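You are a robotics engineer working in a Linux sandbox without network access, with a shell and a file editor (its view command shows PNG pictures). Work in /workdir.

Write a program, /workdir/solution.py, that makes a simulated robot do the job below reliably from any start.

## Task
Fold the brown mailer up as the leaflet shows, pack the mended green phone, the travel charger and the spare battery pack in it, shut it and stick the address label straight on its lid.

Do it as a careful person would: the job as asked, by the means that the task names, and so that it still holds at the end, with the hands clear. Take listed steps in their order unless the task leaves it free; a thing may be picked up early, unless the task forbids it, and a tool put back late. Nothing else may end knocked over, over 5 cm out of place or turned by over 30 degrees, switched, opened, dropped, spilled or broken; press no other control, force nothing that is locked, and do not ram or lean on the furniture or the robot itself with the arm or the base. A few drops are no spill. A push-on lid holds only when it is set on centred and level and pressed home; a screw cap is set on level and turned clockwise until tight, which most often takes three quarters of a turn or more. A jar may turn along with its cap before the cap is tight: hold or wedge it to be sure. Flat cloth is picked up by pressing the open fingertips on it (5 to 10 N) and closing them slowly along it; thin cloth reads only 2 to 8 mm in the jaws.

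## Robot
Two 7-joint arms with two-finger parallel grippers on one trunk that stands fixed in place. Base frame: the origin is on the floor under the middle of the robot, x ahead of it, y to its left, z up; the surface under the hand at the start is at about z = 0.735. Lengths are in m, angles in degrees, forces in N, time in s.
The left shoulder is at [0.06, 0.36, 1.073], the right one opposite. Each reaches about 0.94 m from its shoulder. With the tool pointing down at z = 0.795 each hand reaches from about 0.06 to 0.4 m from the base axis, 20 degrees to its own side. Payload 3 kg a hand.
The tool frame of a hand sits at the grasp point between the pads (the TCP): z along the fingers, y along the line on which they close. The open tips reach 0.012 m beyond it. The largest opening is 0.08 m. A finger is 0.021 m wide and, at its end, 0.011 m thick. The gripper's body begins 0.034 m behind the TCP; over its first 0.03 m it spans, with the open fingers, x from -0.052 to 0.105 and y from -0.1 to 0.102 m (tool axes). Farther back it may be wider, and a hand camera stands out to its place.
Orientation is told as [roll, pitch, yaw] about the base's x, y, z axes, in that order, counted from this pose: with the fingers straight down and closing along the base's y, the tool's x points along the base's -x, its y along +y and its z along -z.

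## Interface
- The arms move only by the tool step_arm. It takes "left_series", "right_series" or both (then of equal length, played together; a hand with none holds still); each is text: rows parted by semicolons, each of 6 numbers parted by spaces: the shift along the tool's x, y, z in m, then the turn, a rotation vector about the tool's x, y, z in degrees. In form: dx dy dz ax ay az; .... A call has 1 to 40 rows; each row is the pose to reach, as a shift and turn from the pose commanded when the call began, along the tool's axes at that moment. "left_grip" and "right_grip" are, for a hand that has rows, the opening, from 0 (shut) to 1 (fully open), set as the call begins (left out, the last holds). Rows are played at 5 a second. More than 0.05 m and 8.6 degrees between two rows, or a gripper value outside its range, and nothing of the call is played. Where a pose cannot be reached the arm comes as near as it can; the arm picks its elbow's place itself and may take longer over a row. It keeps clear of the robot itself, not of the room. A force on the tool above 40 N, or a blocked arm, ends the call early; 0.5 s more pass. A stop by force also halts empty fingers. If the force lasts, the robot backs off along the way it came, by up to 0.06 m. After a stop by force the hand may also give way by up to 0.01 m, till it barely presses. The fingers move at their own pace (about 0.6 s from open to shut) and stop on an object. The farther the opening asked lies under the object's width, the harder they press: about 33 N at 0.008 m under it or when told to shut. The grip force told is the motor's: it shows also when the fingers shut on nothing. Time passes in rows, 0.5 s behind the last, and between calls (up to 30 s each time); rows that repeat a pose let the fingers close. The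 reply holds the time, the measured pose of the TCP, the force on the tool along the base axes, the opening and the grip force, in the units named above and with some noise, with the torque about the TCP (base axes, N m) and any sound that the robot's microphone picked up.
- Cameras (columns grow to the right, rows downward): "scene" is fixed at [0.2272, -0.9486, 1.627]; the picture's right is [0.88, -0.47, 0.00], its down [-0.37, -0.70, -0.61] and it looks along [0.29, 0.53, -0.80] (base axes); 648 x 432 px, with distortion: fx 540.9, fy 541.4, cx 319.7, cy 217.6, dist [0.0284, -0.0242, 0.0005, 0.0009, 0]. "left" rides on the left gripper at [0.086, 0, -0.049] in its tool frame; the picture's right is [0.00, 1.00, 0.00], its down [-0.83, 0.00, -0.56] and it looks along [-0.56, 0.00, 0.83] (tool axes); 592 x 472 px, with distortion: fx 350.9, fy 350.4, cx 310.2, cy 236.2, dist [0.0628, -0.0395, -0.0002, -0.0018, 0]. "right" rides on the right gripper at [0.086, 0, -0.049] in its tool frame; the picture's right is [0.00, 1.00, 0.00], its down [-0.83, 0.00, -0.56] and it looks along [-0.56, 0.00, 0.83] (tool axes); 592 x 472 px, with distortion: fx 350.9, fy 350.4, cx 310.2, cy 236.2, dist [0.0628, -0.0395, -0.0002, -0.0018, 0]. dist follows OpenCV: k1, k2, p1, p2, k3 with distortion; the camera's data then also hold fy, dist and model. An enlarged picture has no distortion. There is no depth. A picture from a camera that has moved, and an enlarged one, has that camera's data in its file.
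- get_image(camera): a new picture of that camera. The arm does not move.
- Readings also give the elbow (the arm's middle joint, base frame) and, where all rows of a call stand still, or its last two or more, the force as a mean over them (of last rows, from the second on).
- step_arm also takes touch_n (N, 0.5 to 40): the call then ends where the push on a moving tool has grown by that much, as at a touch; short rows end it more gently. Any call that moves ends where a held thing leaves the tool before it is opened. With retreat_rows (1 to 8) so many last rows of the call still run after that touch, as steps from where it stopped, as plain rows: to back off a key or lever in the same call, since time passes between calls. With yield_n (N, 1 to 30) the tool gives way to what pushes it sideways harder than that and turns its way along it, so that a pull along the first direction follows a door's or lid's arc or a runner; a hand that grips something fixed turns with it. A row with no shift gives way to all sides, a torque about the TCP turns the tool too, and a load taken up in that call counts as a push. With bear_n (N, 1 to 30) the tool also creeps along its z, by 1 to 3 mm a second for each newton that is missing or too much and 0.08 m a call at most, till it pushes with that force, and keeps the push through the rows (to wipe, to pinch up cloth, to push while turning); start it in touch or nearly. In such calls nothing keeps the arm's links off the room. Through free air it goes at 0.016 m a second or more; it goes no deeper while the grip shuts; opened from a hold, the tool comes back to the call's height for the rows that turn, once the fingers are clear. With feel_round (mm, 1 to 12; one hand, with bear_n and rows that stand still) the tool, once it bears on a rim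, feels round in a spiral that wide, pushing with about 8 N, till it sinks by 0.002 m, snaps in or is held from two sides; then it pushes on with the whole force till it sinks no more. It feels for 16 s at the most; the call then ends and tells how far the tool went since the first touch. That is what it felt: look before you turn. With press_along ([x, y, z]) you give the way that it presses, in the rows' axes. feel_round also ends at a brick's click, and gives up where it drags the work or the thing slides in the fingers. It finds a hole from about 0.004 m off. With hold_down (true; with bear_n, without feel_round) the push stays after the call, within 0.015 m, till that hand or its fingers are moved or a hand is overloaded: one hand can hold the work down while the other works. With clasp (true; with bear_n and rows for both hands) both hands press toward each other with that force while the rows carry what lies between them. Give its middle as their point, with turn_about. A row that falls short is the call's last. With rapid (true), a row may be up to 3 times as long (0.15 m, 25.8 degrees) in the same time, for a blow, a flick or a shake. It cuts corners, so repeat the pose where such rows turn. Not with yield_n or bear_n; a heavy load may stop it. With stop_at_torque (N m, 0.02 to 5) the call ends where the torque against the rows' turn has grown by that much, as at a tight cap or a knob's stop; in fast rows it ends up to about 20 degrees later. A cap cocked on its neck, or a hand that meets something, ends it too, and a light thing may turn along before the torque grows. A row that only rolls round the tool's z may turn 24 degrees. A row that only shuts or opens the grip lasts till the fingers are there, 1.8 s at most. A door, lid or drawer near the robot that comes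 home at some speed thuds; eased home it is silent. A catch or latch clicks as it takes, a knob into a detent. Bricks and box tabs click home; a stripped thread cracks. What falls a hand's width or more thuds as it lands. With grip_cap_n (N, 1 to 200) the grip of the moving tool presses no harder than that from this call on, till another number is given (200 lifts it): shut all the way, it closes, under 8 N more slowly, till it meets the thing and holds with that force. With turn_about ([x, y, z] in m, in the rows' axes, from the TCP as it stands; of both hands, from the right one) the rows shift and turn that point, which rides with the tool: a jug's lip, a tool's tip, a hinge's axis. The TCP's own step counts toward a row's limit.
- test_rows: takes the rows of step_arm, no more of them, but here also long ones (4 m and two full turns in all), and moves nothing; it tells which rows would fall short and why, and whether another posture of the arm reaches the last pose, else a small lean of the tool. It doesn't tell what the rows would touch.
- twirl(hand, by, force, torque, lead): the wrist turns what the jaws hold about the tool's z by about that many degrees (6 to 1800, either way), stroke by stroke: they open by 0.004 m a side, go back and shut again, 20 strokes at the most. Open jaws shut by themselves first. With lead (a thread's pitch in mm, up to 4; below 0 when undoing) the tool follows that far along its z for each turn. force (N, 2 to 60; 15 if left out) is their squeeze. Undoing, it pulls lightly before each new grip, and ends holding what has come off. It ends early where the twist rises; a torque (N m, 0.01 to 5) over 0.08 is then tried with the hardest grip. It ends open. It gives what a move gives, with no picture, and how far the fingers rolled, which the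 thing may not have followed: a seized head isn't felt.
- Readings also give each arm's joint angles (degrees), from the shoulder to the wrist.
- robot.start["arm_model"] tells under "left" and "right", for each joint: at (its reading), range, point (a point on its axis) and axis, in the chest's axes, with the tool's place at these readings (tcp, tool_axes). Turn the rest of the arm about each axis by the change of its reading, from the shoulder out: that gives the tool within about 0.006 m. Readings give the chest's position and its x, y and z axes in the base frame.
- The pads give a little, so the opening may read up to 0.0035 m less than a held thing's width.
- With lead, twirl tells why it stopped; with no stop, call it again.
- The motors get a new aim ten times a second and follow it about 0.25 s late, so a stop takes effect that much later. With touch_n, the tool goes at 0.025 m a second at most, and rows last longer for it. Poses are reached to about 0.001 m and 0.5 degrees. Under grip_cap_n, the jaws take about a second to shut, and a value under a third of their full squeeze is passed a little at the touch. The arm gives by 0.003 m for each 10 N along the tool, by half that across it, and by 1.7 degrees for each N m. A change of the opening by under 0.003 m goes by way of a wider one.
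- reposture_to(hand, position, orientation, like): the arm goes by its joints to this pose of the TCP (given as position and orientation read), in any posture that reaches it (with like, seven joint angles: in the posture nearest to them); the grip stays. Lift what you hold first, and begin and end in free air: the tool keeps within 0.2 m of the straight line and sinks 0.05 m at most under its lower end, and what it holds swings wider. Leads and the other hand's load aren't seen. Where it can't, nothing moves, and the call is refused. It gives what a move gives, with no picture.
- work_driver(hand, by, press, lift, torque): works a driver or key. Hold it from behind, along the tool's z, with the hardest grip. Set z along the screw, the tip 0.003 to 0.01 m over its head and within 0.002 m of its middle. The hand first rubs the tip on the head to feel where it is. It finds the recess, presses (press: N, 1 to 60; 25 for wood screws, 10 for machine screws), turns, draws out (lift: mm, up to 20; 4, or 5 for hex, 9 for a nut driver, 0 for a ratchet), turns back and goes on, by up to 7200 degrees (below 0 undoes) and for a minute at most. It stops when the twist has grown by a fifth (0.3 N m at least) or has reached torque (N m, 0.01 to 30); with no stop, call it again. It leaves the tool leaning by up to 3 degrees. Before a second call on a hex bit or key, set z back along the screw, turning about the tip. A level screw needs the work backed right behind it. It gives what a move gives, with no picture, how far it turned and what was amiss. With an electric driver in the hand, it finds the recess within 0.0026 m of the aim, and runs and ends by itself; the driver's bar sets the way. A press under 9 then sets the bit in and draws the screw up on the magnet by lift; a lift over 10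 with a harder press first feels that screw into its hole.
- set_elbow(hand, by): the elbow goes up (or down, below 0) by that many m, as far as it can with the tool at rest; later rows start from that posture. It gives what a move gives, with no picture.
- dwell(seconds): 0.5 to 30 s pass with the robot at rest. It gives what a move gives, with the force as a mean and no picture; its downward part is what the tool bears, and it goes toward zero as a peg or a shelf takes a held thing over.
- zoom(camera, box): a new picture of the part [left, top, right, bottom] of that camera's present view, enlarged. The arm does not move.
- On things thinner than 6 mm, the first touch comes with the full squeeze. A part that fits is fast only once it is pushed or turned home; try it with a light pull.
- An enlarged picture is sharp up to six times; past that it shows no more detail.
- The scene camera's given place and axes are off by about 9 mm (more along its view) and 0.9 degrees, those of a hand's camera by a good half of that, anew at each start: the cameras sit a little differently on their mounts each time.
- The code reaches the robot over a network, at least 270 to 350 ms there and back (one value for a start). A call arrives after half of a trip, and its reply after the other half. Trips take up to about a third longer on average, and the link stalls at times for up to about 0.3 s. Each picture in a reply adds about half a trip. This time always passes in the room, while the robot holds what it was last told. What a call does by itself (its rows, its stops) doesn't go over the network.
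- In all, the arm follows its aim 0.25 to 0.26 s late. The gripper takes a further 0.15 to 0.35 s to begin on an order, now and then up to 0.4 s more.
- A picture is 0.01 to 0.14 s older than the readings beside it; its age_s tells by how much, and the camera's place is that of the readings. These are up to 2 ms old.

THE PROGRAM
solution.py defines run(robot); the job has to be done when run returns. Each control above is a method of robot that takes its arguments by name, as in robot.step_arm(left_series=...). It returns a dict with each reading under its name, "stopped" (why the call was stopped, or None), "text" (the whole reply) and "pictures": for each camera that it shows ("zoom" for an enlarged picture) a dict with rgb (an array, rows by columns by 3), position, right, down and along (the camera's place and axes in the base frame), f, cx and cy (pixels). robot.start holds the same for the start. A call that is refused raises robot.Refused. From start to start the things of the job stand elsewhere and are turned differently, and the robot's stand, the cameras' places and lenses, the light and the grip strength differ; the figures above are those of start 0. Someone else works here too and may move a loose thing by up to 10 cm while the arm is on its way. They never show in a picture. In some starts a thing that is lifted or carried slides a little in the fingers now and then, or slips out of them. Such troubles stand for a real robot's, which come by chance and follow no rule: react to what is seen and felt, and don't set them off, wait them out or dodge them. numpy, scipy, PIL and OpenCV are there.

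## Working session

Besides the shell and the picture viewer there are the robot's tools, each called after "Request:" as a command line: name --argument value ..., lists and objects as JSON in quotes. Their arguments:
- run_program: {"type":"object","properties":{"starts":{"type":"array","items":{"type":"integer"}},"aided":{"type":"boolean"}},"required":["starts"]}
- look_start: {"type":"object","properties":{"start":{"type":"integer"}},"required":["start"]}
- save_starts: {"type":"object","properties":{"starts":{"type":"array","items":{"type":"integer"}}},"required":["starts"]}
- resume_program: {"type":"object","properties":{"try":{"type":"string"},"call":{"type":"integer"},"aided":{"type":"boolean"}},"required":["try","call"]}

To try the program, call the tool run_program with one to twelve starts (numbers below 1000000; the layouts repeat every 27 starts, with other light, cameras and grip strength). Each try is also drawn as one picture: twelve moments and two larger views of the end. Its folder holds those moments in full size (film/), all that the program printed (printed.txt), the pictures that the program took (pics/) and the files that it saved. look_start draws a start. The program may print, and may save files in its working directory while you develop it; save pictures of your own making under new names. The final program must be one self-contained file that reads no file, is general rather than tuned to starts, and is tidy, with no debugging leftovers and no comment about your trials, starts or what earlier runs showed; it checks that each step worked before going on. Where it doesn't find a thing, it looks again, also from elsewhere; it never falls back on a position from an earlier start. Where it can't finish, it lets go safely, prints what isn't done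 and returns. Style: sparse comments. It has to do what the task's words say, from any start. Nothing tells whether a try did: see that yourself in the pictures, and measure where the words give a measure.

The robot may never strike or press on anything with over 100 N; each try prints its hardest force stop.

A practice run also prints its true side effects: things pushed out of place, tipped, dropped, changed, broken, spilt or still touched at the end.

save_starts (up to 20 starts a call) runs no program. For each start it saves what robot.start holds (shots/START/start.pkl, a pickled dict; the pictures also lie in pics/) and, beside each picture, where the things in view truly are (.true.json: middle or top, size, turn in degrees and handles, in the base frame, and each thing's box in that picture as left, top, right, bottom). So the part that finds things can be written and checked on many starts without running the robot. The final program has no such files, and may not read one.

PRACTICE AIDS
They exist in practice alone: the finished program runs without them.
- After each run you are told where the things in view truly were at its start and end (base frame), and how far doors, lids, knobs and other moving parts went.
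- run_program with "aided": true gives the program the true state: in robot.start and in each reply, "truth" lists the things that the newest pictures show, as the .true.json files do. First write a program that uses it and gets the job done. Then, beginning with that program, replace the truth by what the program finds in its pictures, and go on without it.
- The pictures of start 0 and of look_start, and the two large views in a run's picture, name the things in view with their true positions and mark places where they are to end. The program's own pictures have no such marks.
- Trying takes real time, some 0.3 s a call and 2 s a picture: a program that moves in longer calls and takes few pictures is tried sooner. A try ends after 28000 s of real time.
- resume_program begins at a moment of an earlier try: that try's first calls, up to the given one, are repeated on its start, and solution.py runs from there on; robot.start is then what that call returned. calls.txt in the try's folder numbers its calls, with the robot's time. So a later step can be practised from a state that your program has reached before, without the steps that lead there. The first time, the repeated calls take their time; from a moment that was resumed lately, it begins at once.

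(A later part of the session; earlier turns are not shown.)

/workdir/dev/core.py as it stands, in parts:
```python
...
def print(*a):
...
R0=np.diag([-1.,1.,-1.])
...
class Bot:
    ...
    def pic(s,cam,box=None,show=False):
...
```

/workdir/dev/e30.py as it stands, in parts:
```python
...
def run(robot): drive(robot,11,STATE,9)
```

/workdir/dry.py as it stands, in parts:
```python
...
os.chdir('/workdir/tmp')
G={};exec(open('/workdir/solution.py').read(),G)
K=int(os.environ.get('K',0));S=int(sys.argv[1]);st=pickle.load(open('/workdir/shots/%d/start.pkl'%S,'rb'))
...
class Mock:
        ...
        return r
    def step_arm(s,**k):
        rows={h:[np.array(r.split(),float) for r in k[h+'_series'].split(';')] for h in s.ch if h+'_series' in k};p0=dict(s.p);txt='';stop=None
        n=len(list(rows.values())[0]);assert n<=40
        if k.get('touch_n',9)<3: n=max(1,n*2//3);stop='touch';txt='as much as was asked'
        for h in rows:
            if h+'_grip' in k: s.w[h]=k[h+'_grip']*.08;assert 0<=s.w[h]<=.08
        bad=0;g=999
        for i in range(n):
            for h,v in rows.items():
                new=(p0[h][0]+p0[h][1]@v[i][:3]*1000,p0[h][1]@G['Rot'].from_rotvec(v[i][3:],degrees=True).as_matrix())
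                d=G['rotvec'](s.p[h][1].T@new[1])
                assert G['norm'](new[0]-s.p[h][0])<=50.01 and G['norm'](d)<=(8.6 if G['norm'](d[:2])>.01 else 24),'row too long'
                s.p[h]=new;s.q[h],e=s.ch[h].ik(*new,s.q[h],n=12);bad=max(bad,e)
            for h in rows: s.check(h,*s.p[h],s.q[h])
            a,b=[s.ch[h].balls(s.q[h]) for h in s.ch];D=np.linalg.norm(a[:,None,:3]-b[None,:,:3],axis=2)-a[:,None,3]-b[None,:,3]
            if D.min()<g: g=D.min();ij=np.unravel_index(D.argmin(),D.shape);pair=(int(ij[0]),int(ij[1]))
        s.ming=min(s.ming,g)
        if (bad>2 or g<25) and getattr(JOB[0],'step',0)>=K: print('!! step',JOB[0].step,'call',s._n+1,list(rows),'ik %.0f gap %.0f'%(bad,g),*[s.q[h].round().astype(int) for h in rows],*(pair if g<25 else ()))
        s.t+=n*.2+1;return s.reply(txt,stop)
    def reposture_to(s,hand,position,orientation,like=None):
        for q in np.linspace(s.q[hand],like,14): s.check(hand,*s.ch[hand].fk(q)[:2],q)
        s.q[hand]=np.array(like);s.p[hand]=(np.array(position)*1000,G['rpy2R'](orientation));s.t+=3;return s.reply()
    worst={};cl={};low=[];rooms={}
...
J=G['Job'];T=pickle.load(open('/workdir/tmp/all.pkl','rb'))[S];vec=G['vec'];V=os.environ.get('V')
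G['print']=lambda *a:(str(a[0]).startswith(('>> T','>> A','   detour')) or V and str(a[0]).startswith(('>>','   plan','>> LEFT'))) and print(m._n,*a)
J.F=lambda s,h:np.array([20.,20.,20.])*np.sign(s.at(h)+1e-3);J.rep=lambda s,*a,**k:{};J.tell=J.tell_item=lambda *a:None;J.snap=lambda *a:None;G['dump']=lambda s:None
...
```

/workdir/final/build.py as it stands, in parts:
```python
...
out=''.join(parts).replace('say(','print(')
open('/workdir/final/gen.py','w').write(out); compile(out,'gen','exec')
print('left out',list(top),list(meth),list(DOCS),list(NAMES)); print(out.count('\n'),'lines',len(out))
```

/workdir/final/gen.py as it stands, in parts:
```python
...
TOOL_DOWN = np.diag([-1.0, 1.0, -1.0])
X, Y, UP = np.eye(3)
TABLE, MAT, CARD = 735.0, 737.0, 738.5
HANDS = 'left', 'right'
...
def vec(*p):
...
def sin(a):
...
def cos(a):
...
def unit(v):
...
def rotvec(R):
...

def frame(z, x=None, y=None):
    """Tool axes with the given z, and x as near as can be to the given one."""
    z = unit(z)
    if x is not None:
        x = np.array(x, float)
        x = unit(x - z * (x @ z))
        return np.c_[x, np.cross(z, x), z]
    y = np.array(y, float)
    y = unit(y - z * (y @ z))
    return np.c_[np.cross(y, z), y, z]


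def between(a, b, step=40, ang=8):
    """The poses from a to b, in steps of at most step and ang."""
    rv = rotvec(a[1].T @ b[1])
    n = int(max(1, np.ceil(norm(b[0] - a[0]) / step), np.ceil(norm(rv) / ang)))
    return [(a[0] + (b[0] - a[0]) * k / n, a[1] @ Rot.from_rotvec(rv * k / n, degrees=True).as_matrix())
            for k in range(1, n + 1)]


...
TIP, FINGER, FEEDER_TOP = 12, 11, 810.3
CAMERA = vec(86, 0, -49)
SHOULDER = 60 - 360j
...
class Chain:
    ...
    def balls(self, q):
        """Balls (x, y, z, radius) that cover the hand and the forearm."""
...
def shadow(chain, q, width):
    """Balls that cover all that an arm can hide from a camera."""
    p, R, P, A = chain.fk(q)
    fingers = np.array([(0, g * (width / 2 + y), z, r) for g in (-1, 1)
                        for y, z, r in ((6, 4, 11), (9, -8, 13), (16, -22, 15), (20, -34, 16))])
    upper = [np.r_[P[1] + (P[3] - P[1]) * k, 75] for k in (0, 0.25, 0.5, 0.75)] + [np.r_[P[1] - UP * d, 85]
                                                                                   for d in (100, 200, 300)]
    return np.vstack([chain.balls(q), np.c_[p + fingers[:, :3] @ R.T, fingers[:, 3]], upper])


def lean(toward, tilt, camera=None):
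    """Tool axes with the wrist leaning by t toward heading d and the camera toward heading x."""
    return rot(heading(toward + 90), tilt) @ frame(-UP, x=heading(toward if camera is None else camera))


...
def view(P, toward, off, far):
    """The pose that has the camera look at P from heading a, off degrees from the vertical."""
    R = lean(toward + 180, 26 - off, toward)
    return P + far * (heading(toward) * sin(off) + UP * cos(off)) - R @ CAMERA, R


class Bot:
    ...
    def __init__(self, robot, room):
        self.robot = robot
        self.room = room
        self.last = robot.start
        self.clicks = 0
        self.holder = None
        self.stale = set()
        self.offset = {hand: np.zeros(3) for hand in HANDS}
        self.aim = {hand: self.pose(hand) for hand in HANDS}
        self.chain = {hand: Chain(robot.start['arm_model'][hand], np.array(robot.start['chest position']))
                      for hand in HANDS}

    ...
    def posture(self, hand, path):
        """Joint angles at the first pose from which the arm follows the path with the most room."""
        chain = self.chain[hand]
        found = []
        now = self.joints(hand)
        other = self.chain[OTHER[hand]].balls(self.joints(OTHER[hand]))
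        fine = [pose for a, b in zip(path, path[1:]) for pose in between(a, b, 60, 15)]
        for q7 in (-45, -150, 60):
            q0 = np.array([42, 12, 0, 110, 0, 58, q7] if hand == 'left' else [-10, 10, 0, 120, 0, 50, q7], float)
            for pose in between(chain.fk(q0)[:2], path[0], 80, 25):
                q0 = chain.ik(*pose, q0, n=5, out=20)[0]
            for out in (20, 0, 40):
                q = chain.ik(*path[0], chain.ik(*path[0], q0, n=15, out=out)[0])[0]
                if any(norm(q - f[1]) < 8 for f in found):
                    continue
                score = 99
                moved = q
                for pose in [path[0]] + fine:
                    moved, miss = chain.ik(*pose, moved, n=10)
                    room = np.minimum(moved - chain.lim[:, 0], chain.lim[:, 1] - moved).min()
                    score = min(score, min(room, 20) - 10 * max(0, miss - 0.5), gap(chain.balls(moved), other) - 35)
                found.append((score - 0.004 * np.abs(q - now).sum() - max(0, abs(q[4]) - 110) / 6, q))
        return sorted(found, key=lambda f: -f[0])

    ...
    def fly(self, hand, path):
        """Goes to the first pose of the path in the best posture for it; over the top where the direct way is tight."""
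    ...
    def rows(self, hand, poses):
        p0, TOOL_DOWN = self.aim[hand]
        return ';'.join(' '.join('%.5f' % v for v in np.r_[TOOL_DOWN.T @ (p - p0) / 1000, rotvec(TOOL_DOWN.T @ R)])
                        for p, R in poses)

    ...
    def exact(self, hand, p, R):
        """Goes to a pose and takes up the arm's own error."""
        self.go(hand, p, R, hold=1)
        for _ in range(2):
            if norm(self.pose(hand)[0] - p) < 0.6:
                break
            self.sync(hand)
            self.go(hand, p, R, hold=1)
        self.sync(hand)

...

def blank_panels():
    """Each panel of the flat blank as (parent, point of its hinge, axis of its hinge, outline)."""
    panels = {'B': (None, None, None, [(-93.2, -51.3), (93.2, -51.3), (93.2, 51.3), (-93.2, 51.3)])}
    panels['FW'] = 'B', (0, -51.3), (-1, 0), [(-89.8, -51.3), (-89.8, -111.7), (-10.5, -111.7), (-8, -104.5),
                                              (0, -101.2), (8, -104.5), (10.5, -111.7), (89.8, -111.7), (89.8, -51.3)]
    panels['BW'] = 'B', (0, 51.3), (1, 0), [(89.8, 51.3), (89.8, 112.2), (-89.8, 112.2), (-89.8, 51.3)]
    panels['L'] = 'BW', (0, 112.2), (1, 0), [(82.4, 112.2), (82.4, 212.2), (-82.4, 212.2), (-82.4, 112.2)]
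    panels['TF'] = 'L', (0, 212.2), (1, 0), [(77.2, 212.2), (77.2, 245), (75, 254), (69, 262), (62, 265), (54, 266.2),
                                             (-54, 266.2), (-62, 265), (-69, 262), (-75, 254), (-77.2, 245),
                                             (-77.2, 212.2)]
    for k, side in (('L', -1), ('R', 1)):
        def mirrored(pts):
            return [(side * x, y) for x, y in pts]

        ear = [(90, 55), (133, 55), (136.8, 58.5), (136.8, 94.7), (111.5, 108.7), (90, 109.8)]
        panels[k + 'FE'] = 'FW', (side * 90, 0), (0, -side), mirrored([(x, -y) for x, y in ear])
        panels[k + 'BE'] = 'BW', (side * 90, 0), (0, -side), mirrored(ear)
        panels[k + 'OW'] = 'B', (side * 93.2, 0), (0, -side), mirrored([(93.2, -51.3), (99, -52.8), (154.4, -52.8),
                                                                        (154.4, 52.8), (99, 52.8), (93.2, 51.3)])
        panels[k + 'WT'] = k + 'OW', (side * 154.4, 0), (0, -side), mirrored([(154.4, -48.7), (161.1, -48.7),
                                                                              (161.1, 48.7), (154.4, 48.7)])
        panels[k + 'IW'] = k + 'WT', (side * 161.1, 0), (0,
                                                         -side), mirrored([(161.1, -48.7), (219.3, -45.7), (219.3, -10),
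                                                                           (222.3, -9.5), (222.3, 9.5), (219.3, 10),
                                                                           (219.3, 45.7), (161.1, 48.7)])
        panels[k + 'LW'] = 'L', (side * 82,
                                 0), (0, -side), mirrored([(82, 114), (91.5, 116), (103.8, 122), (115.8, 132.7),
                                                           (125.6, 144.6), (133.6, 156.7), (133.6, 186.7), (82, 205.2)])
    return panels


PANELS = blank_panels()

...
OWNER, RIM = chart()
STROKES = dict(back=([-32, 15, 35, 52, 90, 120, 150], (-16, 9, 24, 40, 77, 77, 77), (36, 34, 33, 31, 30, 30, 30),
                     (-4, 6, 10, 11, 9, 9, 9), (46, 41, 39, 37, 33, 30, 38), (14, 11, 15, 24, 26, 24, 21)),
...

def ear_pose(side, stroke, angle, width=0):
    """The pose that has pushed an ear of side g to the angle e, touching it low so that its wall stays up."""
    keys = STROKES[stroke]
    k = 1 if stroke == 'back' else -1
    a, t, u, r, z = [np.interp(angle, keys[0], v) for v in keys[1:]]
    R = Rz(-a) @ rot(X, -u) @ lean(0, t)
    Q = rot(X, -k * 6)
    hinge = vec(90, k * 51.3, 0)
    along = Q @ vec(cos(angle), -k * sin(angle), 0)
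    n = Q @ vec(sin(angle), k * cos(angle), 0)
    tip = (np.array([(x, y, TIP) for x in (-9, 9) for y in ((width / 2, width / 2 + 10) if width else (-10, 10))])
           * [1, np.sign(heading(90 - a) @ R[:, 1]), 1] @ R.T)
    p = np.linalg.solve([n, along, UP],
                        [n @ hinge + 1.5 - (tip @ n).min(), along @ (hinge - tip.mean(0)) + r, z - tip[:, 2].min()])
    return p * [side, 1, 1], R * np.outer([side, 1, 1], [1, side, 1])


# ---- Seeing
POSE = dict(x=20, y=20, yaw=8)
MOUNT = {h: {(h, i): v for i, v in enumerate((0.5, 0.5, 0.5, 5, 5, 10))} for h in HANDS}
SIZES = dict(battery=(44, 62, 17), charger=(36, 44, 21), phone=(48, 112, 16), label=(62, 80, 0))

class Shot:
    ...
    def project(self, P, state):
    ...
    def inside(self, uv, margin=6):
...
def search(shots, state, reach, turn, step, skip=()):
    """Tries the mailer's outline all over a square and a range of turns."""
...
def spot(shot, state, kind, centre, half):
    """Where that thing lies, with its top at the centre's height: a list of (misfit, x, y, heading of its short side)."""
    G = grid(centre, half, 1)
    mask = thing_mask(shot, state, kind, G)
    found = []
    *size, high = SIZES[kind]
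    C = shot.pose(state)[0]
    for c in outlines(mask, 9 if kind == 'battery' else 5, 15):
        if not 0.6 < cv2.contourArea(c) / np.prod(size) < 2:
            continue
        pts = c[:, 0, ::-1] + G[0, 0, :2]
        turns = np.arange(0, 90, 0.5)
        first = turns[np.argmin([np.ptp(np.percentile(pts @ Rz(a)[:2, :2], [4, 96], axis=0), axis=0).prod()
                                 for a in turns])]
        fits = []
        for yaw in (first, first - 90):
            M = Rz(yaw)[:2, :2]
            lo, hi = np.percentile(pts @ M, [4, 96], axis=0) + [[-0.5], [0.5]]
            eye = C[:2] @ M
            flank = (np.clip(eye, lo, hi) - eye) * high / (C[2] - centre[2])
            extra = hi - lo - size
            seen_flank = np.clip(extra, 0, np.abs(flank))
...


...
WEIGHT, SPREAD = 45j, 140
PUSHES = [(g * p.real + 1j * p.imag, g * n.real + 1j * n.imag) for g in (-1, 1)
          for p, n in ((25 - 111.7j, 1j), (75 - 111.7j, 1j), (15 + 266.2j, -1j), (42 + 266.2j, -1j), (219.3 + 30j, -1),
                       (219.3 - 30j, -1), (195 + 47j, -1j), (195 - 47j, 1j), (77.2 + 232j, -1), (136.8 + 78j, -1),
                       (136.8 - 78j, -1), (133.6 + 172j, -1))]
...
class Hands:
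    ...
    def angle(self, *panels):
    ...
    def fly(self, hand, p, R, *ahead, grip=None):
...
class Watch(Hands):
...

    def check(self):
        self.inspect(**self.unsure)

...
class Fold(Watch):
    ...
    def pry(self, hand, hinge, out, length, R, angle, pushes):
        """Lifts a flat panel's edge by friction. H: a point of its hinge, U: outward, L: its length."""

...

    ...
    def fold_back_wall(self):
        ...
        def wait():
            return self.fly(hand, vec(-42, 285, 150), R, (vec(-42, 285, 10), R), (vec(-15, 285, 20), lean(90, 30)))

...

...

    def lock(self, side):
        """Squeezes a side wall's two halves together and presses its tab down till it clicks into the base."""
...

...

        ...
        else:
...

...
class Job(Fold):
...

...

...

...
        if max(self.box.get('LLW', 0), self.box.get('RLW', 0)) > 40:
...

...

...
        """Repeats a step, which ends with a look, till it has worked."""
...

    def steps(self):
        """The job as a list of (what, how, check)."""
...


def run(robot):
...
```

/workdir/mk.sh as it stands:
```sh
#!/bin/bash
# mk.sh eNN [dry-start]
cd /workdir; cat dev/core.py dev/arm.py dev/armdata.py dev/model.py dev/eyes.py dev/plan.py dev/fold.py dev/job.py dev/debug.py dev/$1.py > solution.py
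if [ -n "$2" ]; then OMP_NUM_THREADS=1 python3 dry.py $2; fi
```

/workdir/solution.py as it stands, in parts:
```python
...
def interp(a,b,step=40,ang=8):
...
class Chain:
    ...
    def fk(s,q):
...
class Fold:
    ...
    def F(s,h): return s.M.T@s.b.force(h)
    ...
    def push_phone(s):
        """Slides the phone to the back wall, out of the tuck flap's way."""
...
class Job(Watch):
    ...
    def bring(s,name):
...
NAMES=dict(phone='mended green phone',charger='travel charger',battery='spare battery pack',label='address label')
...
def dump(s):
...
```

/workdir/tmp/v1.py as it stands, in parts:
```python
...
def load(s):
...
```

```bash
cd /workdir; cat > final/hand.py <<'E'
import ast,re
t=open('/workdir/final/gen.py').read()
def S(old,new,n=1):
    global t
    pat=r'\s+'.join(map(re.escape,old.split())); m=re.findall(pat,t); assert len(m)==n,(len(m),old)
    t=re.sub(pat,lambda _:new,t)
def BLOCK(first,after,new):
    global t
    i=t.index(first); j=t.index(after,i); t=t[:i]+new+t[j:]
t=t.replace('chain.lim[','chain.limits[').replace('1e-06','1e-6').replace('1e-09','1e-9').replace('** (-2)','** -2').replace('1000.0','1000')
S("TABLE, MAT, CARD = 735.0, 737.0, 738.5","TABLE, MAT, CARD, FEEDER_TOP = 735.0, 737.0, 738.5, 810.3  # heights")
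S("TIP, FINGER, FEEDER_TOP = 12, 11, 810.3 CAMERA = vec(86, 0, -49) SHOULDER = 60 - 360j",
  "TIP, FINGER = 12, 11  # a finger's reach beyond the TCP, and its thickness\nCAMERA = vec(86, 0, -49)\nSHOULDER = 60 - 360j  # the right one; places on the bench are at times complex numbers")
BLOCK("def frame(z, x=None","def between",'''def frame(z, x):
    """Tool axes with the given z, and x as near as can be to the given one."""
    z = unit(z)
    x = unit(x - z * (x @ z))
    return np.c_[x, np.cross(z, x), z]


''')
S("p0, TOOL_DOWN = self","p0, R0 = self"); S("np.r_[TOOL_DOWN.T @ (p - p0) / 1000, rotvec(TOOL_DOWN.T @ R)]) for p, R in poses)","np.r_[R0.T @ (p - p0) / 1000, rotvec(R0.T @ R)]) for p, R in poses)")
S("upper = [np.r_[P[1] + (P[3] - P[1]) * k, 75] for k in (0, 0.25, 0.5, 0.75)] + [np.r_[P[1] - UP * d, 85] for d in (100, 200, 300)]",
  "upper = [np.r_[P[1] + (P[3] - P[1]) * k, 75] for k in (0, 0.25, 0.5, 0.75)]\n    upper += [np.r_[P[1] - UP * d, 85] for d in (100, 200, 300)]")
S("Tool axes with the wrist leaning by t toward heading d and the camera toward heading x.","Tool axes with the wrist leaning toward a heading, and the camera toward the same or another one.")
S("look at P from heading a, off","look at P from a heading, off"); S("an ear of side g to the angle e,","an ear to that angle,")
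S("Lifts a flat panel's edge by friction. H: a point of its hinge, U: outward, L: its length.","Lifts a flat panel's edge by friction; returns how far that edge lies from where it was expected.")
S("Where that thing lies, with its top at the centre's height: a list of (misfit, x, y, heading of its short side).","Where a thing with its top at the centre's height may lie: a list of (misfit, x, y, heading of short side).")
S("self.stale = set()","self.stale = set()  # hands whose aim was taken under load, after a stop")
S("self.holder = None self.stale","self.holder = None  # the hand that holds the mailer down\n        self.stale")
S("self.box = {} self.centre","self.box = {}  # the mailer's x, y, yaw and hinge angles, the card's colour and the cameras' corrections\n        self.centre")
S("self.safe_z = 150 self.braced = self.way_out = None self.unsure = {}","self.safe_z = 150  # a height at which a hand clears the mailer\n        self.braced = self.way_out = None\n        self.unsure = {}  # the range of each hinge that the step in hand may have moved")
BLOCK("def blank_panels","PANELS = blank",'''def blank_panels():
    """Each panel of the flat blank as (parent, point of its hinge, axis of its hinge, outline).

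    B: base, FW and BW: front and back wall, L: lid, TF: tuck flap. After L or R for the side, FE and BE: front and
    back ear, OW: outer wall, WT: wall top, IW: inner wall, LW: lid wing.
    """
    front = [(-89.8, -51.3), (-89.8, -111.7), (-10.5, -111.7), (-8, -104.5), (0, -101.2), (8, -104.5), (10.5, -111.7),
             (89.8, -111.7), (89.8, -51.3)]
    flap = [(77.2, 212.2), (77.2, 245), (75, 254), (69, 262), (62, 265), (54, 266.2), (-54, 266.2), (-62, 265),
            (-69, 262), (-75, 254), (-77.2, 245), (-77.2, 212.2)]
    ear = [(90, 55), (133, 55), (136.8, 58.5), (136.8, 94.7), (111.5, 108.7), (90, 109.8)]
    outer = [(93.2, -51.3), (99, -52.8), (154.4, -52.8), (154.4, 52.8), (99, 52.8), (93.2, 51.3)]
    top = [(154.4, -48.7), (161.1, -48.7), (161.1, 48.7), (154.4, 48.7)]
    inner = [(161.1, -48.7), (219.3, -45.7), (219.3, -10), (222.3, -9.5), (222.3, 9.5), (219.3, 10), (219.3, 45.7),
             (161.1, 48.7)]
    wing = [(82, 114), (91.5, 116), (103.8, 122), (115.8, 132.7), (125.6, 144.6), (133.6, 156.7), (133.6, 186.7),
            (82, 205.2)]
    panels = dict(B=(None, None, None, [(-93.2, -51.3), (93.2, -51.3), (93.2, 51.3), (-93.2, 51.3)]),
                  FW=('B', (0, -51.3), (-1, 0), front),
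                  BW=('B', (0, 51.3), (1, 0), [(89.8, 51.3), (89.8, 112.2), (-89.8, 112.2), (-89.8, 51.3)]),
                  L=('BW', (0, 112.2), (1, 0), [(82.4, 112.2), (82.4, 212.2), (-82.4, 212.2), (-82.4, 112.2)]),
                  TF=('L', (0, 212.2), (1, 0), flap))
    for k, side in (('L', -1), ('R', 1)):
        for name, parent, outline in (('FE', 'FW', [(x, -y) for x, y in ear]), ('BE', 'BW', ear), ('OW', 'B', outer),
                                      ('WT', k + 'OW', top), ('IW', k + 'WT', inner), ('LW', 'L', wing)):
            panels[k + name] = parent, (side * outline[0][0], 0), (0, -side), [(side * x, y) for x, y in outline]
    return panels


''')
BLOCK("STROKES = ","def ear_pose",'''# By the ear's angle: the tool's heading, lean and roll, and the fingertip's distance from the hinge and its height.
STROKES = dict(
    back=((-32, 15, 35, 52, 90, 120, 150), (-16, 9, 24, 40, 77, 77, 77), (36, 34, 33, 31, 30, 30, 30),
          (-4, 6, 10, 11, 9, 9, 9), (46, 41, 39, 37, 33, 30, 38), (14, 11, 15, 24, 26, 24, 21)),
    low=((-30, 40, 88), (55, 30, 20), (28, 30, 32), (0, 0, 0), (43, 42, 37), (5, 5, 7)),
    left=((25, 90, 120, 155), (90,) * 4, (10, 19, 19, 19), (0,) * 4, (46, 32, 27, 33), (25, 27, 27, 27)),
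    right=((25, 90, 120, 155), (90,) * 4, (10, 10, 12, 14), (0, 6, 8, 8), (46, 38, 33, 35), (25, 27, 27, 27)))


''')
S("POSE = dict(","# How far a fit may move the mailer, and a camera on its mount.\nPOSE = dict(")
S("label=(62, 80, 0))","label=(62, 80, 0))  # width, length, height")
S("WEIGHT, SPREAD = 45j, 140 PUSHES","WEIGHT, SPREAD = 45j, 140  # the middle of the blank's friction, and its radius\n# Points of the blank's edge that bear a push, each with the way to push it.\nPUSHES")
S("rgb = cv2.remap(rgb, *cv2.initUndistortRectifyMap(self.K, np.array(pic['dist'], float), None, self.K, self.size, cv2.CV_32FC1), cv2.INTER_LINEAR, borderMode=cv2.BORDER_REPLICATE)",
  "dist = np.array(pic['dist'], float)\n            maps = cv2.initUndistortRectifyMap(self.K, dist, None, self.K, self.size, cv2.CV_32FC1)\n            rgb = cv2.remap(rgb, *maps, cv2.INTER_LINEAR, borderMode=cv2.BORDER_REPLICATE)")
S("return self.inside(self.project(P, state)) & ((to ** 2).sum(1) - 2 * t * (ray / far @ to.T) + t * t > (self.balls[:, 3] + 4) ** 2).all(-1)",
  "passes = (to ** 2).sum(1) - 2 * t * (ray / far @ to.T) + t * t > (self.balls[:, 3] + 4) ** 2\n        return self.inside(self.project(P, state)) & passes.all(-1)")
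S("w = np.maximum(e - e[np.arange(len(e)), best, None] * 0.7, 0) * (np.abs(t - t[best, None]) < max(1.5, sigma / 3)) + 1e-9",
  "near = np.abs(t - t[best, None]) < max(1.5, sigma / 3)\n            w = np.maximum(e - e[np.arange(len(e)), best, None] * 0.7, 0) * near + 1e-9")
S("J = [] found = [] weight = []","J, found, weight = [], [], []")
S("return hinge + (out * cos(a) + UP * sin(a)) * r + (out * sin(a) - UP * cos(a)) * 1.5 - R @ vec(-10, 0, TIP), R",
  "point = hinge + (out * cos(a) + UP * sin(a)) * r + (out * sin(a) - UP * cos(a)) * 1.5\n            return point - R @ vec(-10, 0, TIP), R")
S("return self.fly(hand, vec(-42","self.fly(hand, vec(-42")
S("""for x, cam, turn in itertools.product((-32, 32), (0, 180), (short, short - 360 * np.sign(short))[:1 + (abs(short) > 120)]):""",
  "turns = [short, short - 360 * np.sign(short)] if abs(short) > 120 else [short]\n        for x, cam, turn in itertools.product((-32, 32), (0, 180), turns):")
S("def check(self):",'def check(self):')
exec(open('/workdir/final/hand2.py').read())
tree=ast.parse(t); L=t.split('\n')
for f in ast.walk(tree):
    if isinstance(f,ast.For) and isinstance(f.target,ast.Name) and f.target.id!='_' and not any(isinstance(x,ast.Name) and x.id==f.target.id and isinstance(x.ctx,ast.Load) for b in f.body for x in ast.walk(b)):
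        L[f.lineno-1]=L[f.lineno-1].replace('for %s in'%f.target.id,'for _ in',1)
t='\n'.join(L); t=re.sub(r'(:\n)\n+(\s+def )',r'\1\2',t); t=re.sub(r'(# ---- .*\n)(?=[A-Z#])',r'\1\n',t)
open('/workdir/final/sol.py','w').write(t)
E
echo > final/hand2.py; python3 final/hand.py; cat > final/lint.py <<'E'
import ast,sys,symtable,builtins,re
t=open(sys.argv[1]).read(); tree=ast.parse(t); G={}; exec(t,G)
def walk(st):
    for s in st.get_symbols():
        if s.is_global() and s.is_referenced() and s.get_name() not in G and not hasattr(builtins,s.get_name()): print('undefined',st.get_name(),s.get_name())
    for c in st.get_children(): walk(c)
walk(symtable.symtable(t,'x','exec'))
names=[x.id for x in ast.walk(tree) if isinstance(x,ast.Name) and isinstance(x.ctx,ast.Load)]; attrs=[x.attr for x in ast.walk(tree) if isinstance(x,ast.Attribute) and isinstance(x.ctx,ast.Load)]
print('unused',[k for k in G if k not in names and k[0]!='_'])
own={}
for c in tree.body:
    if isinstance(c,ast.ClassDef):
        k='Job' if c.name in('Hands','Watch','Fold') else c.name; m={f.name for f in c.body if isinstance(f,ast.FunctionDef)}
        st={x.attr for x in ast.walk(c) if isinstance(x,ast.Attribute) and isinstance(x.ctx,ast.Store) and ast.unparse(x.value)=='self'}
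        if (m|own.get(k+'m',set()))&(st|own.get(k+'s',set())): print('clash',c.name,m&st)
        own[k+'m']=own.get(k+'m',set())|m; own[k+'s']=own.get(k+'s',set())|st; own[k]=own[k+'m']|own[k+'s']
        print(*['unused '+x for x in m|st if x not in attrs and x[0]!='_'],end='')
for c in tree.body:
    k='Job' if getattr(c,'name','') in('Hands','Watch','Fold') else getattr(c,'name','')
    for x in ast.walk(c):
        if isinstance(x,ast.Attribute):
            v=ast.unparse(x.value); cls={'self':k,'bot':'Bot','self.bot':'Bot','chain':'Chain','shot':'Shot','self.shot':'Shot','job':'Job','E':'Edges' if k!='plan_push' else None}.get(v) or('Chain' if re.search(r'chain\[[^.]*\]$',v) else None)
            if cls and x.attr not in own[cls]: print('no attr',x.lineno,v,x.attr)
for f in ast.walk(tree):
    if isinstance(f,ast.FunctionDef):
        ld={x.id for x in ast.walk(f) if isinstance(x,ast.Name) and isinstance(x.ctx,ast.Load)}
        u={x.id for x in ast.walk(f) if isinstance(x,ast.Name) and isinstance(x.ctx,ast.Store)}|{a.arg for a in f.args.args}
        if u-ld-{'_','self'}: print('unused local',f.name,u-ld-{'_','self'})
        if u&set(G): print('shadows',f.name,u&set(G))
print([i+1 for i,l in enumerate(t.split('\n')) if len(l)>120])
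E
python3 final/lint.py final/sol.py; python3 - <<'E'
L=open('/workdir/final/sol.py').read().split('\n'); s=[i for i,l in enumerate(L) if 'def bend_ears' in l][0]
a=[i for i,l in enumerate(L) if l.startswith('class Hands')][0]; b=[i for i,l in enumerate(L) if 'def measure' in l][0]
for i,l in enumerate(L):
    if (i>s or a<i<b) and len(l)-len(l.lstrip())>52: print(L[i-1].strip()); print('    ',l.strip())
E
```

```text
undefined top y
undefined top h
undefined top i
undefined top v
undefined top g
undefined top p
undefined top n
unused ['run']
unused local shadow {'A'}
[530]
shots += [self.look(middle, *v) for v in (((180, -150), 30, 380), ((180, -150), 10, 260),
     ((105, 135), 15, 400), ((-80, -110), 15, 400))]
for v in ((0, 0, 24, 50, 74, 92), (13, 35, 35, 35, 32, 28),
     (0, 0, 0, 3, 16, 24), (9, 9, 9, 7, 0, 0),
(0, 0, 0, 3, 16, 24), (9, 9, 9, 7, 0, 0),
     (10, 16, 26, 26, 12, 0), (0, 0, 0, 4, 14, 20))]
self.bot.fly(hand, [self.to_base(*w) for w in ((p + UP * 50, R), self.straddle(side, tilt, -52, 16),
     self.straddle(side, tilt, 28, -2))])
kind = max(kinds, key=lambda k: self.finger_gap(k, np.r_[self.items[k][:2], TABLE],
     lean(0, 0, self.items[k][2] + 90), SIZES[k][0] + 20))
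```

```bash
cd /workdir; sed -n 81,200p dry.py | cut -c1-330; sed -n 528,531p final/sol.py; python3 - <<'E'
t=open('/workdir/final/sol.py').read()
for a,b in(('    def roll_side_wall','    def lock'),('    def drag_clear','    def close_lid'),('    def achieve','    def steps'),('def run(',None)):
    print('\n'.join(l for l in t[t.index(a):b and t.index(b)].split('\n') if l))
E
```

```text
class W(float):
    def __sub__(a,b): return 0.
    def __lt__(a,b): return b==14

G['Bot'].width=lambda s,h:W(max(2,s.last[h+'_gripper_width']*1000))
JOB=[];_i=J.__init__
def init(s,r): _i(s,r);JOB.append(s)
J.__init__=init
def survey(s):
    t=T['brown mailer'];s.believe(dict(x=t['centre'][0]*1000,y=t['centre'][1]*1000,yaw=t['yaw']));s.mat=vec(*(eval(os.environ['MAT']) if 'MAT' in os.environ else MATS[S]));s.look(s.c,(180,),15,400)
def find_things(s): s.items={k:vec(*np.array(T[n]['centre'][:2])*1000,T[n]['yaw']) for k,n in G['NAMES'].items() if k!='label'}
def find_label(s):
    P=np.r_[s.mat+(-60,325),810];s.look(P,(215,240,180),20,280);s.label=vec(T['label feeder']['centre'][0]*1000-43+s.mat[0]-MATS[S][0],s.mat[1]+325,810.3),0
J.survey,J.find_things,J.find_label=survey,find_things,find_label;J.measure=J.still_there=lambda *a:True;G['refine']=lambda a,b,*c:b;G['support']=lambda *a:0;J.seen=lambda s,shot,kind,*a:s.items[kind];J.packed=lambda s,k:(s.look(s.c+20*G['UP'],[s.box['yaw']-a for a in(90,60,120)],10,300),1)
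_plan=G['plan_push'];_push=J.push_blank;LAST=[]
G['plan_push']=lambda *a:(LAST.append(_plan(*a)),LAST[-1])[1]
def push(s):
    _push(s)
J.push_blank=push
_ct=J.carry_thing;MOVED=[]
J.carry_thing=lambda s,k,path,*a:(MOVED.append((k,path[-1][0][:2].round())),_ct(s,k,path,*a))
m=Mock();t0=G['time'].time()
try: G['run'](m)
except G['Trouble'] as e: print('FAILED',e)
seen={}
for k,v in m.worst.items(): seen.setdefault(k[1:],[]).append('#%d:%.0f'%(k[0],v[0]))
if os.environ.get('N'): [print('  near',*k,*v) for k,v in seen.items()]
pickle.dump(m.low,open('low%d.pkl'%S,'wb'))
print(S,'dry gap %.0f'%m.ming,m._n,'calls',round(m.t),'s cpu %.0f'%(G['time'].time()-t0),'pushes',len(LAST),*[(k[0],*map(int,p)) for k,p in MOVED[:-3]],'room',{k:int(v) for k,v in m.rooms.items() if v<15})
POSE = dict(x=20, y=20, yaw=8)
MOUNT = {h: {(h, i): v for i, v in enumerate((0.5, 0.5, 0.5, 5, 5, 10))} for h in HANDS}
SIZES = dict(battery=(44, 62, 17), charger=(36, 44, 21), phone=(48, 112, 16), label=(62, 80, 0))  # width, length, height

    def roll_side_wall(self, side, lies_flat):
        """Raises a side wall and rolls its inner half over the ears."""
        hand = 'right'
        outward = X * side
        hinge = vec(side * 93.2, -10, 0)
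        tilt = 20 if side < 0 else 4
        R = lean(0, 0, -90)
        leaning = lean(-90, tilt)
        self.fly(hand, vec(side * 245, -24, 140), R, (vec(side * 230, -24, 12), R), (vec(side * 85, -10, 110), leaning),
                 (vec(side * 90, -10, 35), leaning))
        if lies_flat:
            self.pry(hand, vec(side * 158, -24, 0), outward, 61.4, R, 46, [4.5, 8])
            self.shift(hand, vec(side * 10, 0, 20))
        if side < 0:
            self.square_up(side)
        def point(u, z, w=0):
            return hinge + (u + FINGER + w / 2) * outward + (z + TIP) * UP
        def arc(k):
            wall, curl, d, low, out, forward = [np.interp(k, [0, 10, 20, 30, 40, 50], v)
                                                for v in ((0, 0, 24, 50, 74, 92), (13, 35, 35, 35, 32, 28),
                                                          (0, 0, 0, 3, 16, 24), (9, 9, 9, 7, 0, 0),
                                                          (10, 16, 26, 26, 12, 0), (0, 0, 0, 4, 14, 20))]
            a = wall + curl
            edge = hinge + outward * (63 * cos(wall) + (63 - d) * cos(a)
                                      + d / 16 * sin(a)) + UP * (63 * sin(wall) + (63 - d) * sin(a) - d / 16 * cos(a))
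            Q = rot(Y, side * out) @ lean(-90, forward * tilt / 20)
            return edge + rot(Y, side * out) @ (outward * FINGER + UP * (TIP - low)), Q
        p, Q = arc(0)
        self.via(hand, [(p + outward * 10 + UP * 45, Q), (p + outward * 9 + UP * 8, Q), (p + outward * 7 + UP * 1, Q)]
                 + [arc(k) for k in span(0, 20, 1.2)])
        self.via(hand, [arc(k) for k in span(21, 50, 1.2)])
        R = leaning
        def over(f, w):
            u = -3.3 - 40 * sin(f) + 5.5 * cos(f)
            z = 61 + 40 * cos(f) + 5.5 * sin(f)
            return point(u, z, w)
        self.via(hand, [(over(f, 0), R) for f in span(30, 45, 5)])
        for w in (20, 40, 60):
            self.go(hand, over(45, w), grip=w, hold=1)
        self.via(hand, [(over(f, 60), R) for f in span(50, 95, 5)])
        def mid(w, z):
            return hinge + outward * (2.3 - w / 2) + UP * (z + TIP)
        for w, z in ((52, 53), (44, 45), (44, 33), (34, 31)):
            self.go(hand, mid(w, z), grip=w, hold=1, step=4, soft=True)
    def drag_clear(self, kind):
        """Draws a thing that has fallen beside the box away from it, with the fingertips on its top."""
        hand = 'right'
        bot = self.bot
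        x, y, _ = self.axes.T @ (np.r_[self.items[kind][:2], 0] - self.centre)
        if not 5 < box_distance(vec(x, y, 0)[None], (-93, -53, -99), (93, 53 + 80 * (y > 53), 99))[0] < 115:
            return False
        end = -225 if x < -93 else 225
        away = 90 - 90 * np.sign(x) if abs(x) > 93 else 90 * np.sign(y)
        options = []
        for cam in (away + 180, away):
            R = lean(away, 20, cam)
            p = against(vec(x, y, SIZES[kind][2]), UP, R) + heading(away) * 6
            path = [(p + UP * 30, R), (p, R), (p + X * (end - x), R)]
            options.append((bot.posture(hand, [self.to_base(*pose) for pose in path])[0][0], path))
        path = max(options, key=lambda o: o[0])[1]
        p, R = path[1]
        self.fly(hand, p + UP * 80, R, *path, grip=6)
        self.creep(hand, [(p + UP * 10, R)], hold=1)
        if bot.touch(hand, -UP * 18):
            self.via(hand, [(self.aim(hand)[0] + X * (end - x), R)], step=5, soft=True, loose=True, bear_n=8,
                     press_along=(-UP @ R).tolist())
            self.items[kind][:2] = self.to_base(vec(end, y, 0), R)[0][:2]
        bot.sync(hand)
        bot.shift(hand, UP * 60, soft=True)
        return True
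    def pack(self, kind):
        self.bring('packing')
        self.find(kind)
        for _ in range(2):
            if self.drag_clear(kind):
                self.find(kind)
        *c, yaw = self.items[kind]
        c = vec(*c, 0)
        width = SIZES[kind][0]
        options = []
        low, p, R = dict(battery=(6, vec(27, 11, 31), lean(0, 0, -90)), charger=(7, vec(-23, 6, 31), lean(0, 0, -90)),
                         phone=(2, vec(0, 4, 44), lean(-90, 15, 0)))[kind]
        p, R = self.to_base(p, R)
        c[2] = self.surface(c, 36) + TIP + low
        up, over = [np.r_[v[:2], CARD + 170] for v in (c, p)]
        for cam in (90, -90):
            Rc = lean(0, 0, yaw + cam)
            short = turn_of(rotvec(R @ Rc.T)[2])
            for turn in (short, short - 360 * np.sign(short)):
                way = [(up + (over - up) * k, Rz(turn * k) @ Rc) for k in np.linspace(0, 1, int(abs(turn) / 40) + 3)]
                path = [(up + UP * (self.safe_z - 170), Rc), (c, Rc)] + way + [(over, R), (p + UP * 58, R), (p, R)]
                if abs(turn) < 290:
                    options.append((self.bot.posture('right', path)[0][0] - abs(turn) / 60, path))
        self.carry_thing(kind, max(options, key=lambda o: o[0])[1], width, False)
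        self.items[kind] = np.r_[p[:2], 0]
        self.check()
        if kind == 'phone':
            self.push_phone()
            self.check()
    def achieve(self, what, act, done):
        """Repeats a step, which ends with a look, till it has worked."""
        for _ in range(4):
            try:
                act()
            except Trouble as why:
                print('While %s: %s.' % (what, why))
                self.retreat()
                if self.box:
                    self.check()
            if done():
                self.unsure = {}
                return
        raise GiveUp(what + ' did not work')
def run(robot):
    job = Job(robot)
    steps = job.steps()
    try:
        while steps:
            job.achieve(*steps[0])
            steps.pop(0)
    except (Trouble, GiveUp) as why:
        print('Stopped: %s.' % why)
    finally:
        try:
            job.retreat()
        except Trouble as why:
            print('The hands could not be drawn clear: %s.' % why)
    if steps:
        print('Not done: %s.' % ', '.join(step[0] for step in steps))
    else:
        print('The mailer is folded, packed, shut and labelled.')
```

```bash
cd /workdir; cat > final/hand2.py <<'E'
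S("SIZES = dict(battery=(44, 62, 17), charger=(36, 44, 21), phone=(48, 112, 16), label=(62, 80, 0))  # width, length, height","# Width, length and height.\nSIZES = dict(battery=(44, 62, 17), charger=(36, 44, 21), phone=(48, 112, 16), label=(62, 80, 0))")
S("p, R, P, A = chain.fk(q)","p, R, P, _ = chain.fk(q)")
S("def arc(k): wall, curl, d, low, out, forward = [np.interp(k, [0, 10, 20, 30, 40, 50], v) for v in ((0, 0, 24, 50, 74, 92), (13, 35, 35, 35, 32, 28), (0, 0, 0, 3, 16, 24), (9, 9, 9, 7, 0, 0), (10, 16, 26, 26, 12, 0), (0, 0, 0, 4, 14, 20))]",
  """def arc(k):
            keys = ((0, 0, 24, 50, 74, 92), (13, 35, 35, 35, 32, 28), (0, 0, 0, 3, 16, 24), (9, 9, 9, 7, 0, 0),
                    (10, 16, 26, 26, 12, 0), (0, 0, 0, 4, 14, 20))
            wall, curl, d, low, out, forward = [np.interp(k, [0, 10, 20, 30, 40, 50], v) for v in keys]""")
S("edge = hinge + outward * (63 * cos(wall) + (63 - d) * cos(a) + d / 16 * sin(a)) + UP * (63 * sin(wall) + (63 - d) * sin(a) - d / 16 * cos(a))",
  "edge = (hinge + outward * (63 * cos(wall) + (63 - d) * cos(a) + d / 16 * sin(a))\n                    + UP * (63 * sin(wall) + (63 - d) * sin(a) - d / 16 * cos(a)))")
t=t.replace("UP * 0,","np.zeros(3),").replace("out * 0\n","np.zeros(3)\n").replace(" + UP * 1,"," + UP,")
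E
python3 final/hand.py; python3 final/lint.py final/sol.py | tail -3; ./mk.sh e26; cp solution.py tmp/dev_sol.py
python3 - <<'E'
t=open('/workdir/dry.py').read()
t=t.replace("exec(open('/workdir/solution.py').read(),G)","""exec(open(os.environ['SRC']).read(),G);CALLS=[]
if 'axes_of' in G:
    import time; G.update(rpy2R=G['axes_of'],R2rpy=G['rpy_of'],box_dist=G['box_distance'],time=time,NAMES=dict(phone='mended green phone',charger='travel charger',battery='spare battery pack',label='address label'))
    G['Job'].c=property(lambda s:s.centre);G['Job'].step=0;G['Job'].force=lambda s,h:s.F(h)""")
t=t.replace("    def step_arm(s,**k):\n","    def step_arm(s,**k):\n        CALLS.append(k)\n").replace("like=None):\n","like=None):\n        CALLS.append(dict(p=position,o=orientation,l=like))\n")
t=t.replace("G['print']=lambda *a:","G['print']=print if 'axes_of' in G else lambda *a:")+"\npickle.dump(CALLS,open(os.environ['OUT'],'wb'))\n"
open('/workdir/dry2.py','w').write(t)
E
export OMP_NUM_THREADS=1 K=99; (SRC=/workdir/tmp/dev_sol.py OUT=a.pkl python3 dry2.py 3 2>&1 | tail -5)& (SRC=/workdir/final/sol.py OUT=b.pkl python3 dry2.py 3 2>&1 | tail -8); wait; python3 - <<'E'
import pickle
a,b=[pickle.load(open('/workdir/tmp/%s.pkl'%k,'rb')) for k in 'ab']; print(len(a),len(b))
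import numpy as np
def nums(c): return np.concatenate([np.array(v.replace(';',' ').split() if isinstance(v,str) else v,float).ravel() for k,v in sorted(c.items())])
bad=[i for i,(x,y) in enumerate(zip(a,b)) if sorted(x)!=sorted(y) or nums(x).shape!=nums(y).shape or abs(nums(x)-nums(y)).max()>1e-3]; print(bad[:10])
E
```

```text
undefined top n
unused ['run']
[]
The mailer is folded, packed, shut and labelled.
3 dry gap 21 448 calls 1136 s cpu 90 pushes 2 ('p', 638, -800) ('b', 538, -880) room {}
146    detour [105.5  52.4   7.  -24.8 -42.1 -54.9 -52.7 -41.9 -19.   20.4  70.6 115.2]
348    detour [100.1  72.1  46.5  18.5  -3.4 -15.4 -12.    2.3  14.2  32.9  59.7  90.3]
366    detour [77.  70.7 60.3 56.8 54.7 37.6 23.7 17.6 19.9 30.5 40.4 44.8]
384    detour [ 66.7  43.   12.  -17.1 -27.9 -23.7 -12.6   5.1  29.3  59.6  95.3 135.3]
3 dry gap 21 448 calls 1136 s cpu 91 pushes 2 ('p', 638, -800) ('b', 538, -880) room {}
447 447
[]
```

```bash
cd /workdir; cat >> final/hand2.py <<'E'
S("self.check() if kind == 'phone': self.push_phone() self.check()","self.check()")
S("self.bring('packing') self.unsure = dict(L=(-60, 105)","self.bring('packing')\n        if self.angle('L') < -24:\n            self.push_phone()\n            self.check()\n        self.unsure = dict(L=(-60, 105)")
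t=re.sub(r"self\.box\.get\(('\w+'), 0\)",r"self.angle(\1)",t)
E
python3 final/hand.py; python3 final/lint.py final/sol.py | tail -2; cp final/sol.py solution.py; cat > tmp/eq.py <<'E'
import pickle,numpy as np
R=[]
for f in('tmp/dev_sol.py','solution.py'):
    G={};exec(open(f).read(),G); G['print']=lambda *a:None; st=pickle.load(open('shots/3/start.pkl','rb')); sh=[G['Shot']('scene',st['pictures']['scene'],np.array([[0,0,0,1.]]))]
    box=G['refine'](sh,G['search'](sh,dict(x=580,y=-380,yaw=0),190,178,10),G['POSE']); box['card']=np.array([.6,.5,.37])
    print([round(float(box[k]),3) for k in('x','y','yaw')],G['support'](sh,box),G['find_mat'](sh,box),(G['fit_mailer'](sh,box,{'FW':(0,94)}) or {}).get('FW'),np.round(G['spot'](sh[0],box,'phone',(580,-700,751),(260,260)),2),G['RIM'].sum(),G['OWNER'].sum())
E
python3 tmp/eq.py; sed -n '/def close_lid/,/def achieve/p' solution.py; grep -n -i "trial\|start [0-9]\|truth\|open(" solution.py
```

```text
unused ['run']
[]
[600.533, -253.803, 134.099] (0.8007662835249042, 261) [ 626. -314.] 3.8174265946731327 [[   2.5  665.3 -742.3  -88. ]] 46909.44350541297 323512
[600.533, -253.803, 134.099] (0.8007662835249042, 261) [ 626. -314.] 3.8174265946731327 [[   2.5  665.3 -742.3  -88. ]] 46909.44350541297 323512
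    def close_lid(self):
        if max(self.angle('LLW'), self.angle('RLW')) > 40:
            raise GiveUp('the lid does not go home')
        self.bring('packing')
        if self.angle('L') < -24:
            self.push_phone()
            self.check()
        self.unsure = dict(L=(-60, 105), LLW=(-20, 120), RLW=(-20, 120))
        self.fold_wings()
        self.shut_lid()
        self.safe_z = 150
        self.park_left()
        self.box.update(L=94, TF=85, LLW=103, RLW=94)
        self.unsure = dict(L=(60, 100))
        self.check()

    def stick_label(self):
        for _ in range(3):
            far = min(-275, self.mat[1] + 120) - self.centre[1]
            if far > 15:
                self.push_box(min(far, 110))
                self.inspect()
        self.find_label()
        self.park_right()
        self.take_label(*self.label)
        self.lay_label()
        self.park_left()
        self.press_label()
        self.inspect()

    def achieve(self, what, act, done):
```

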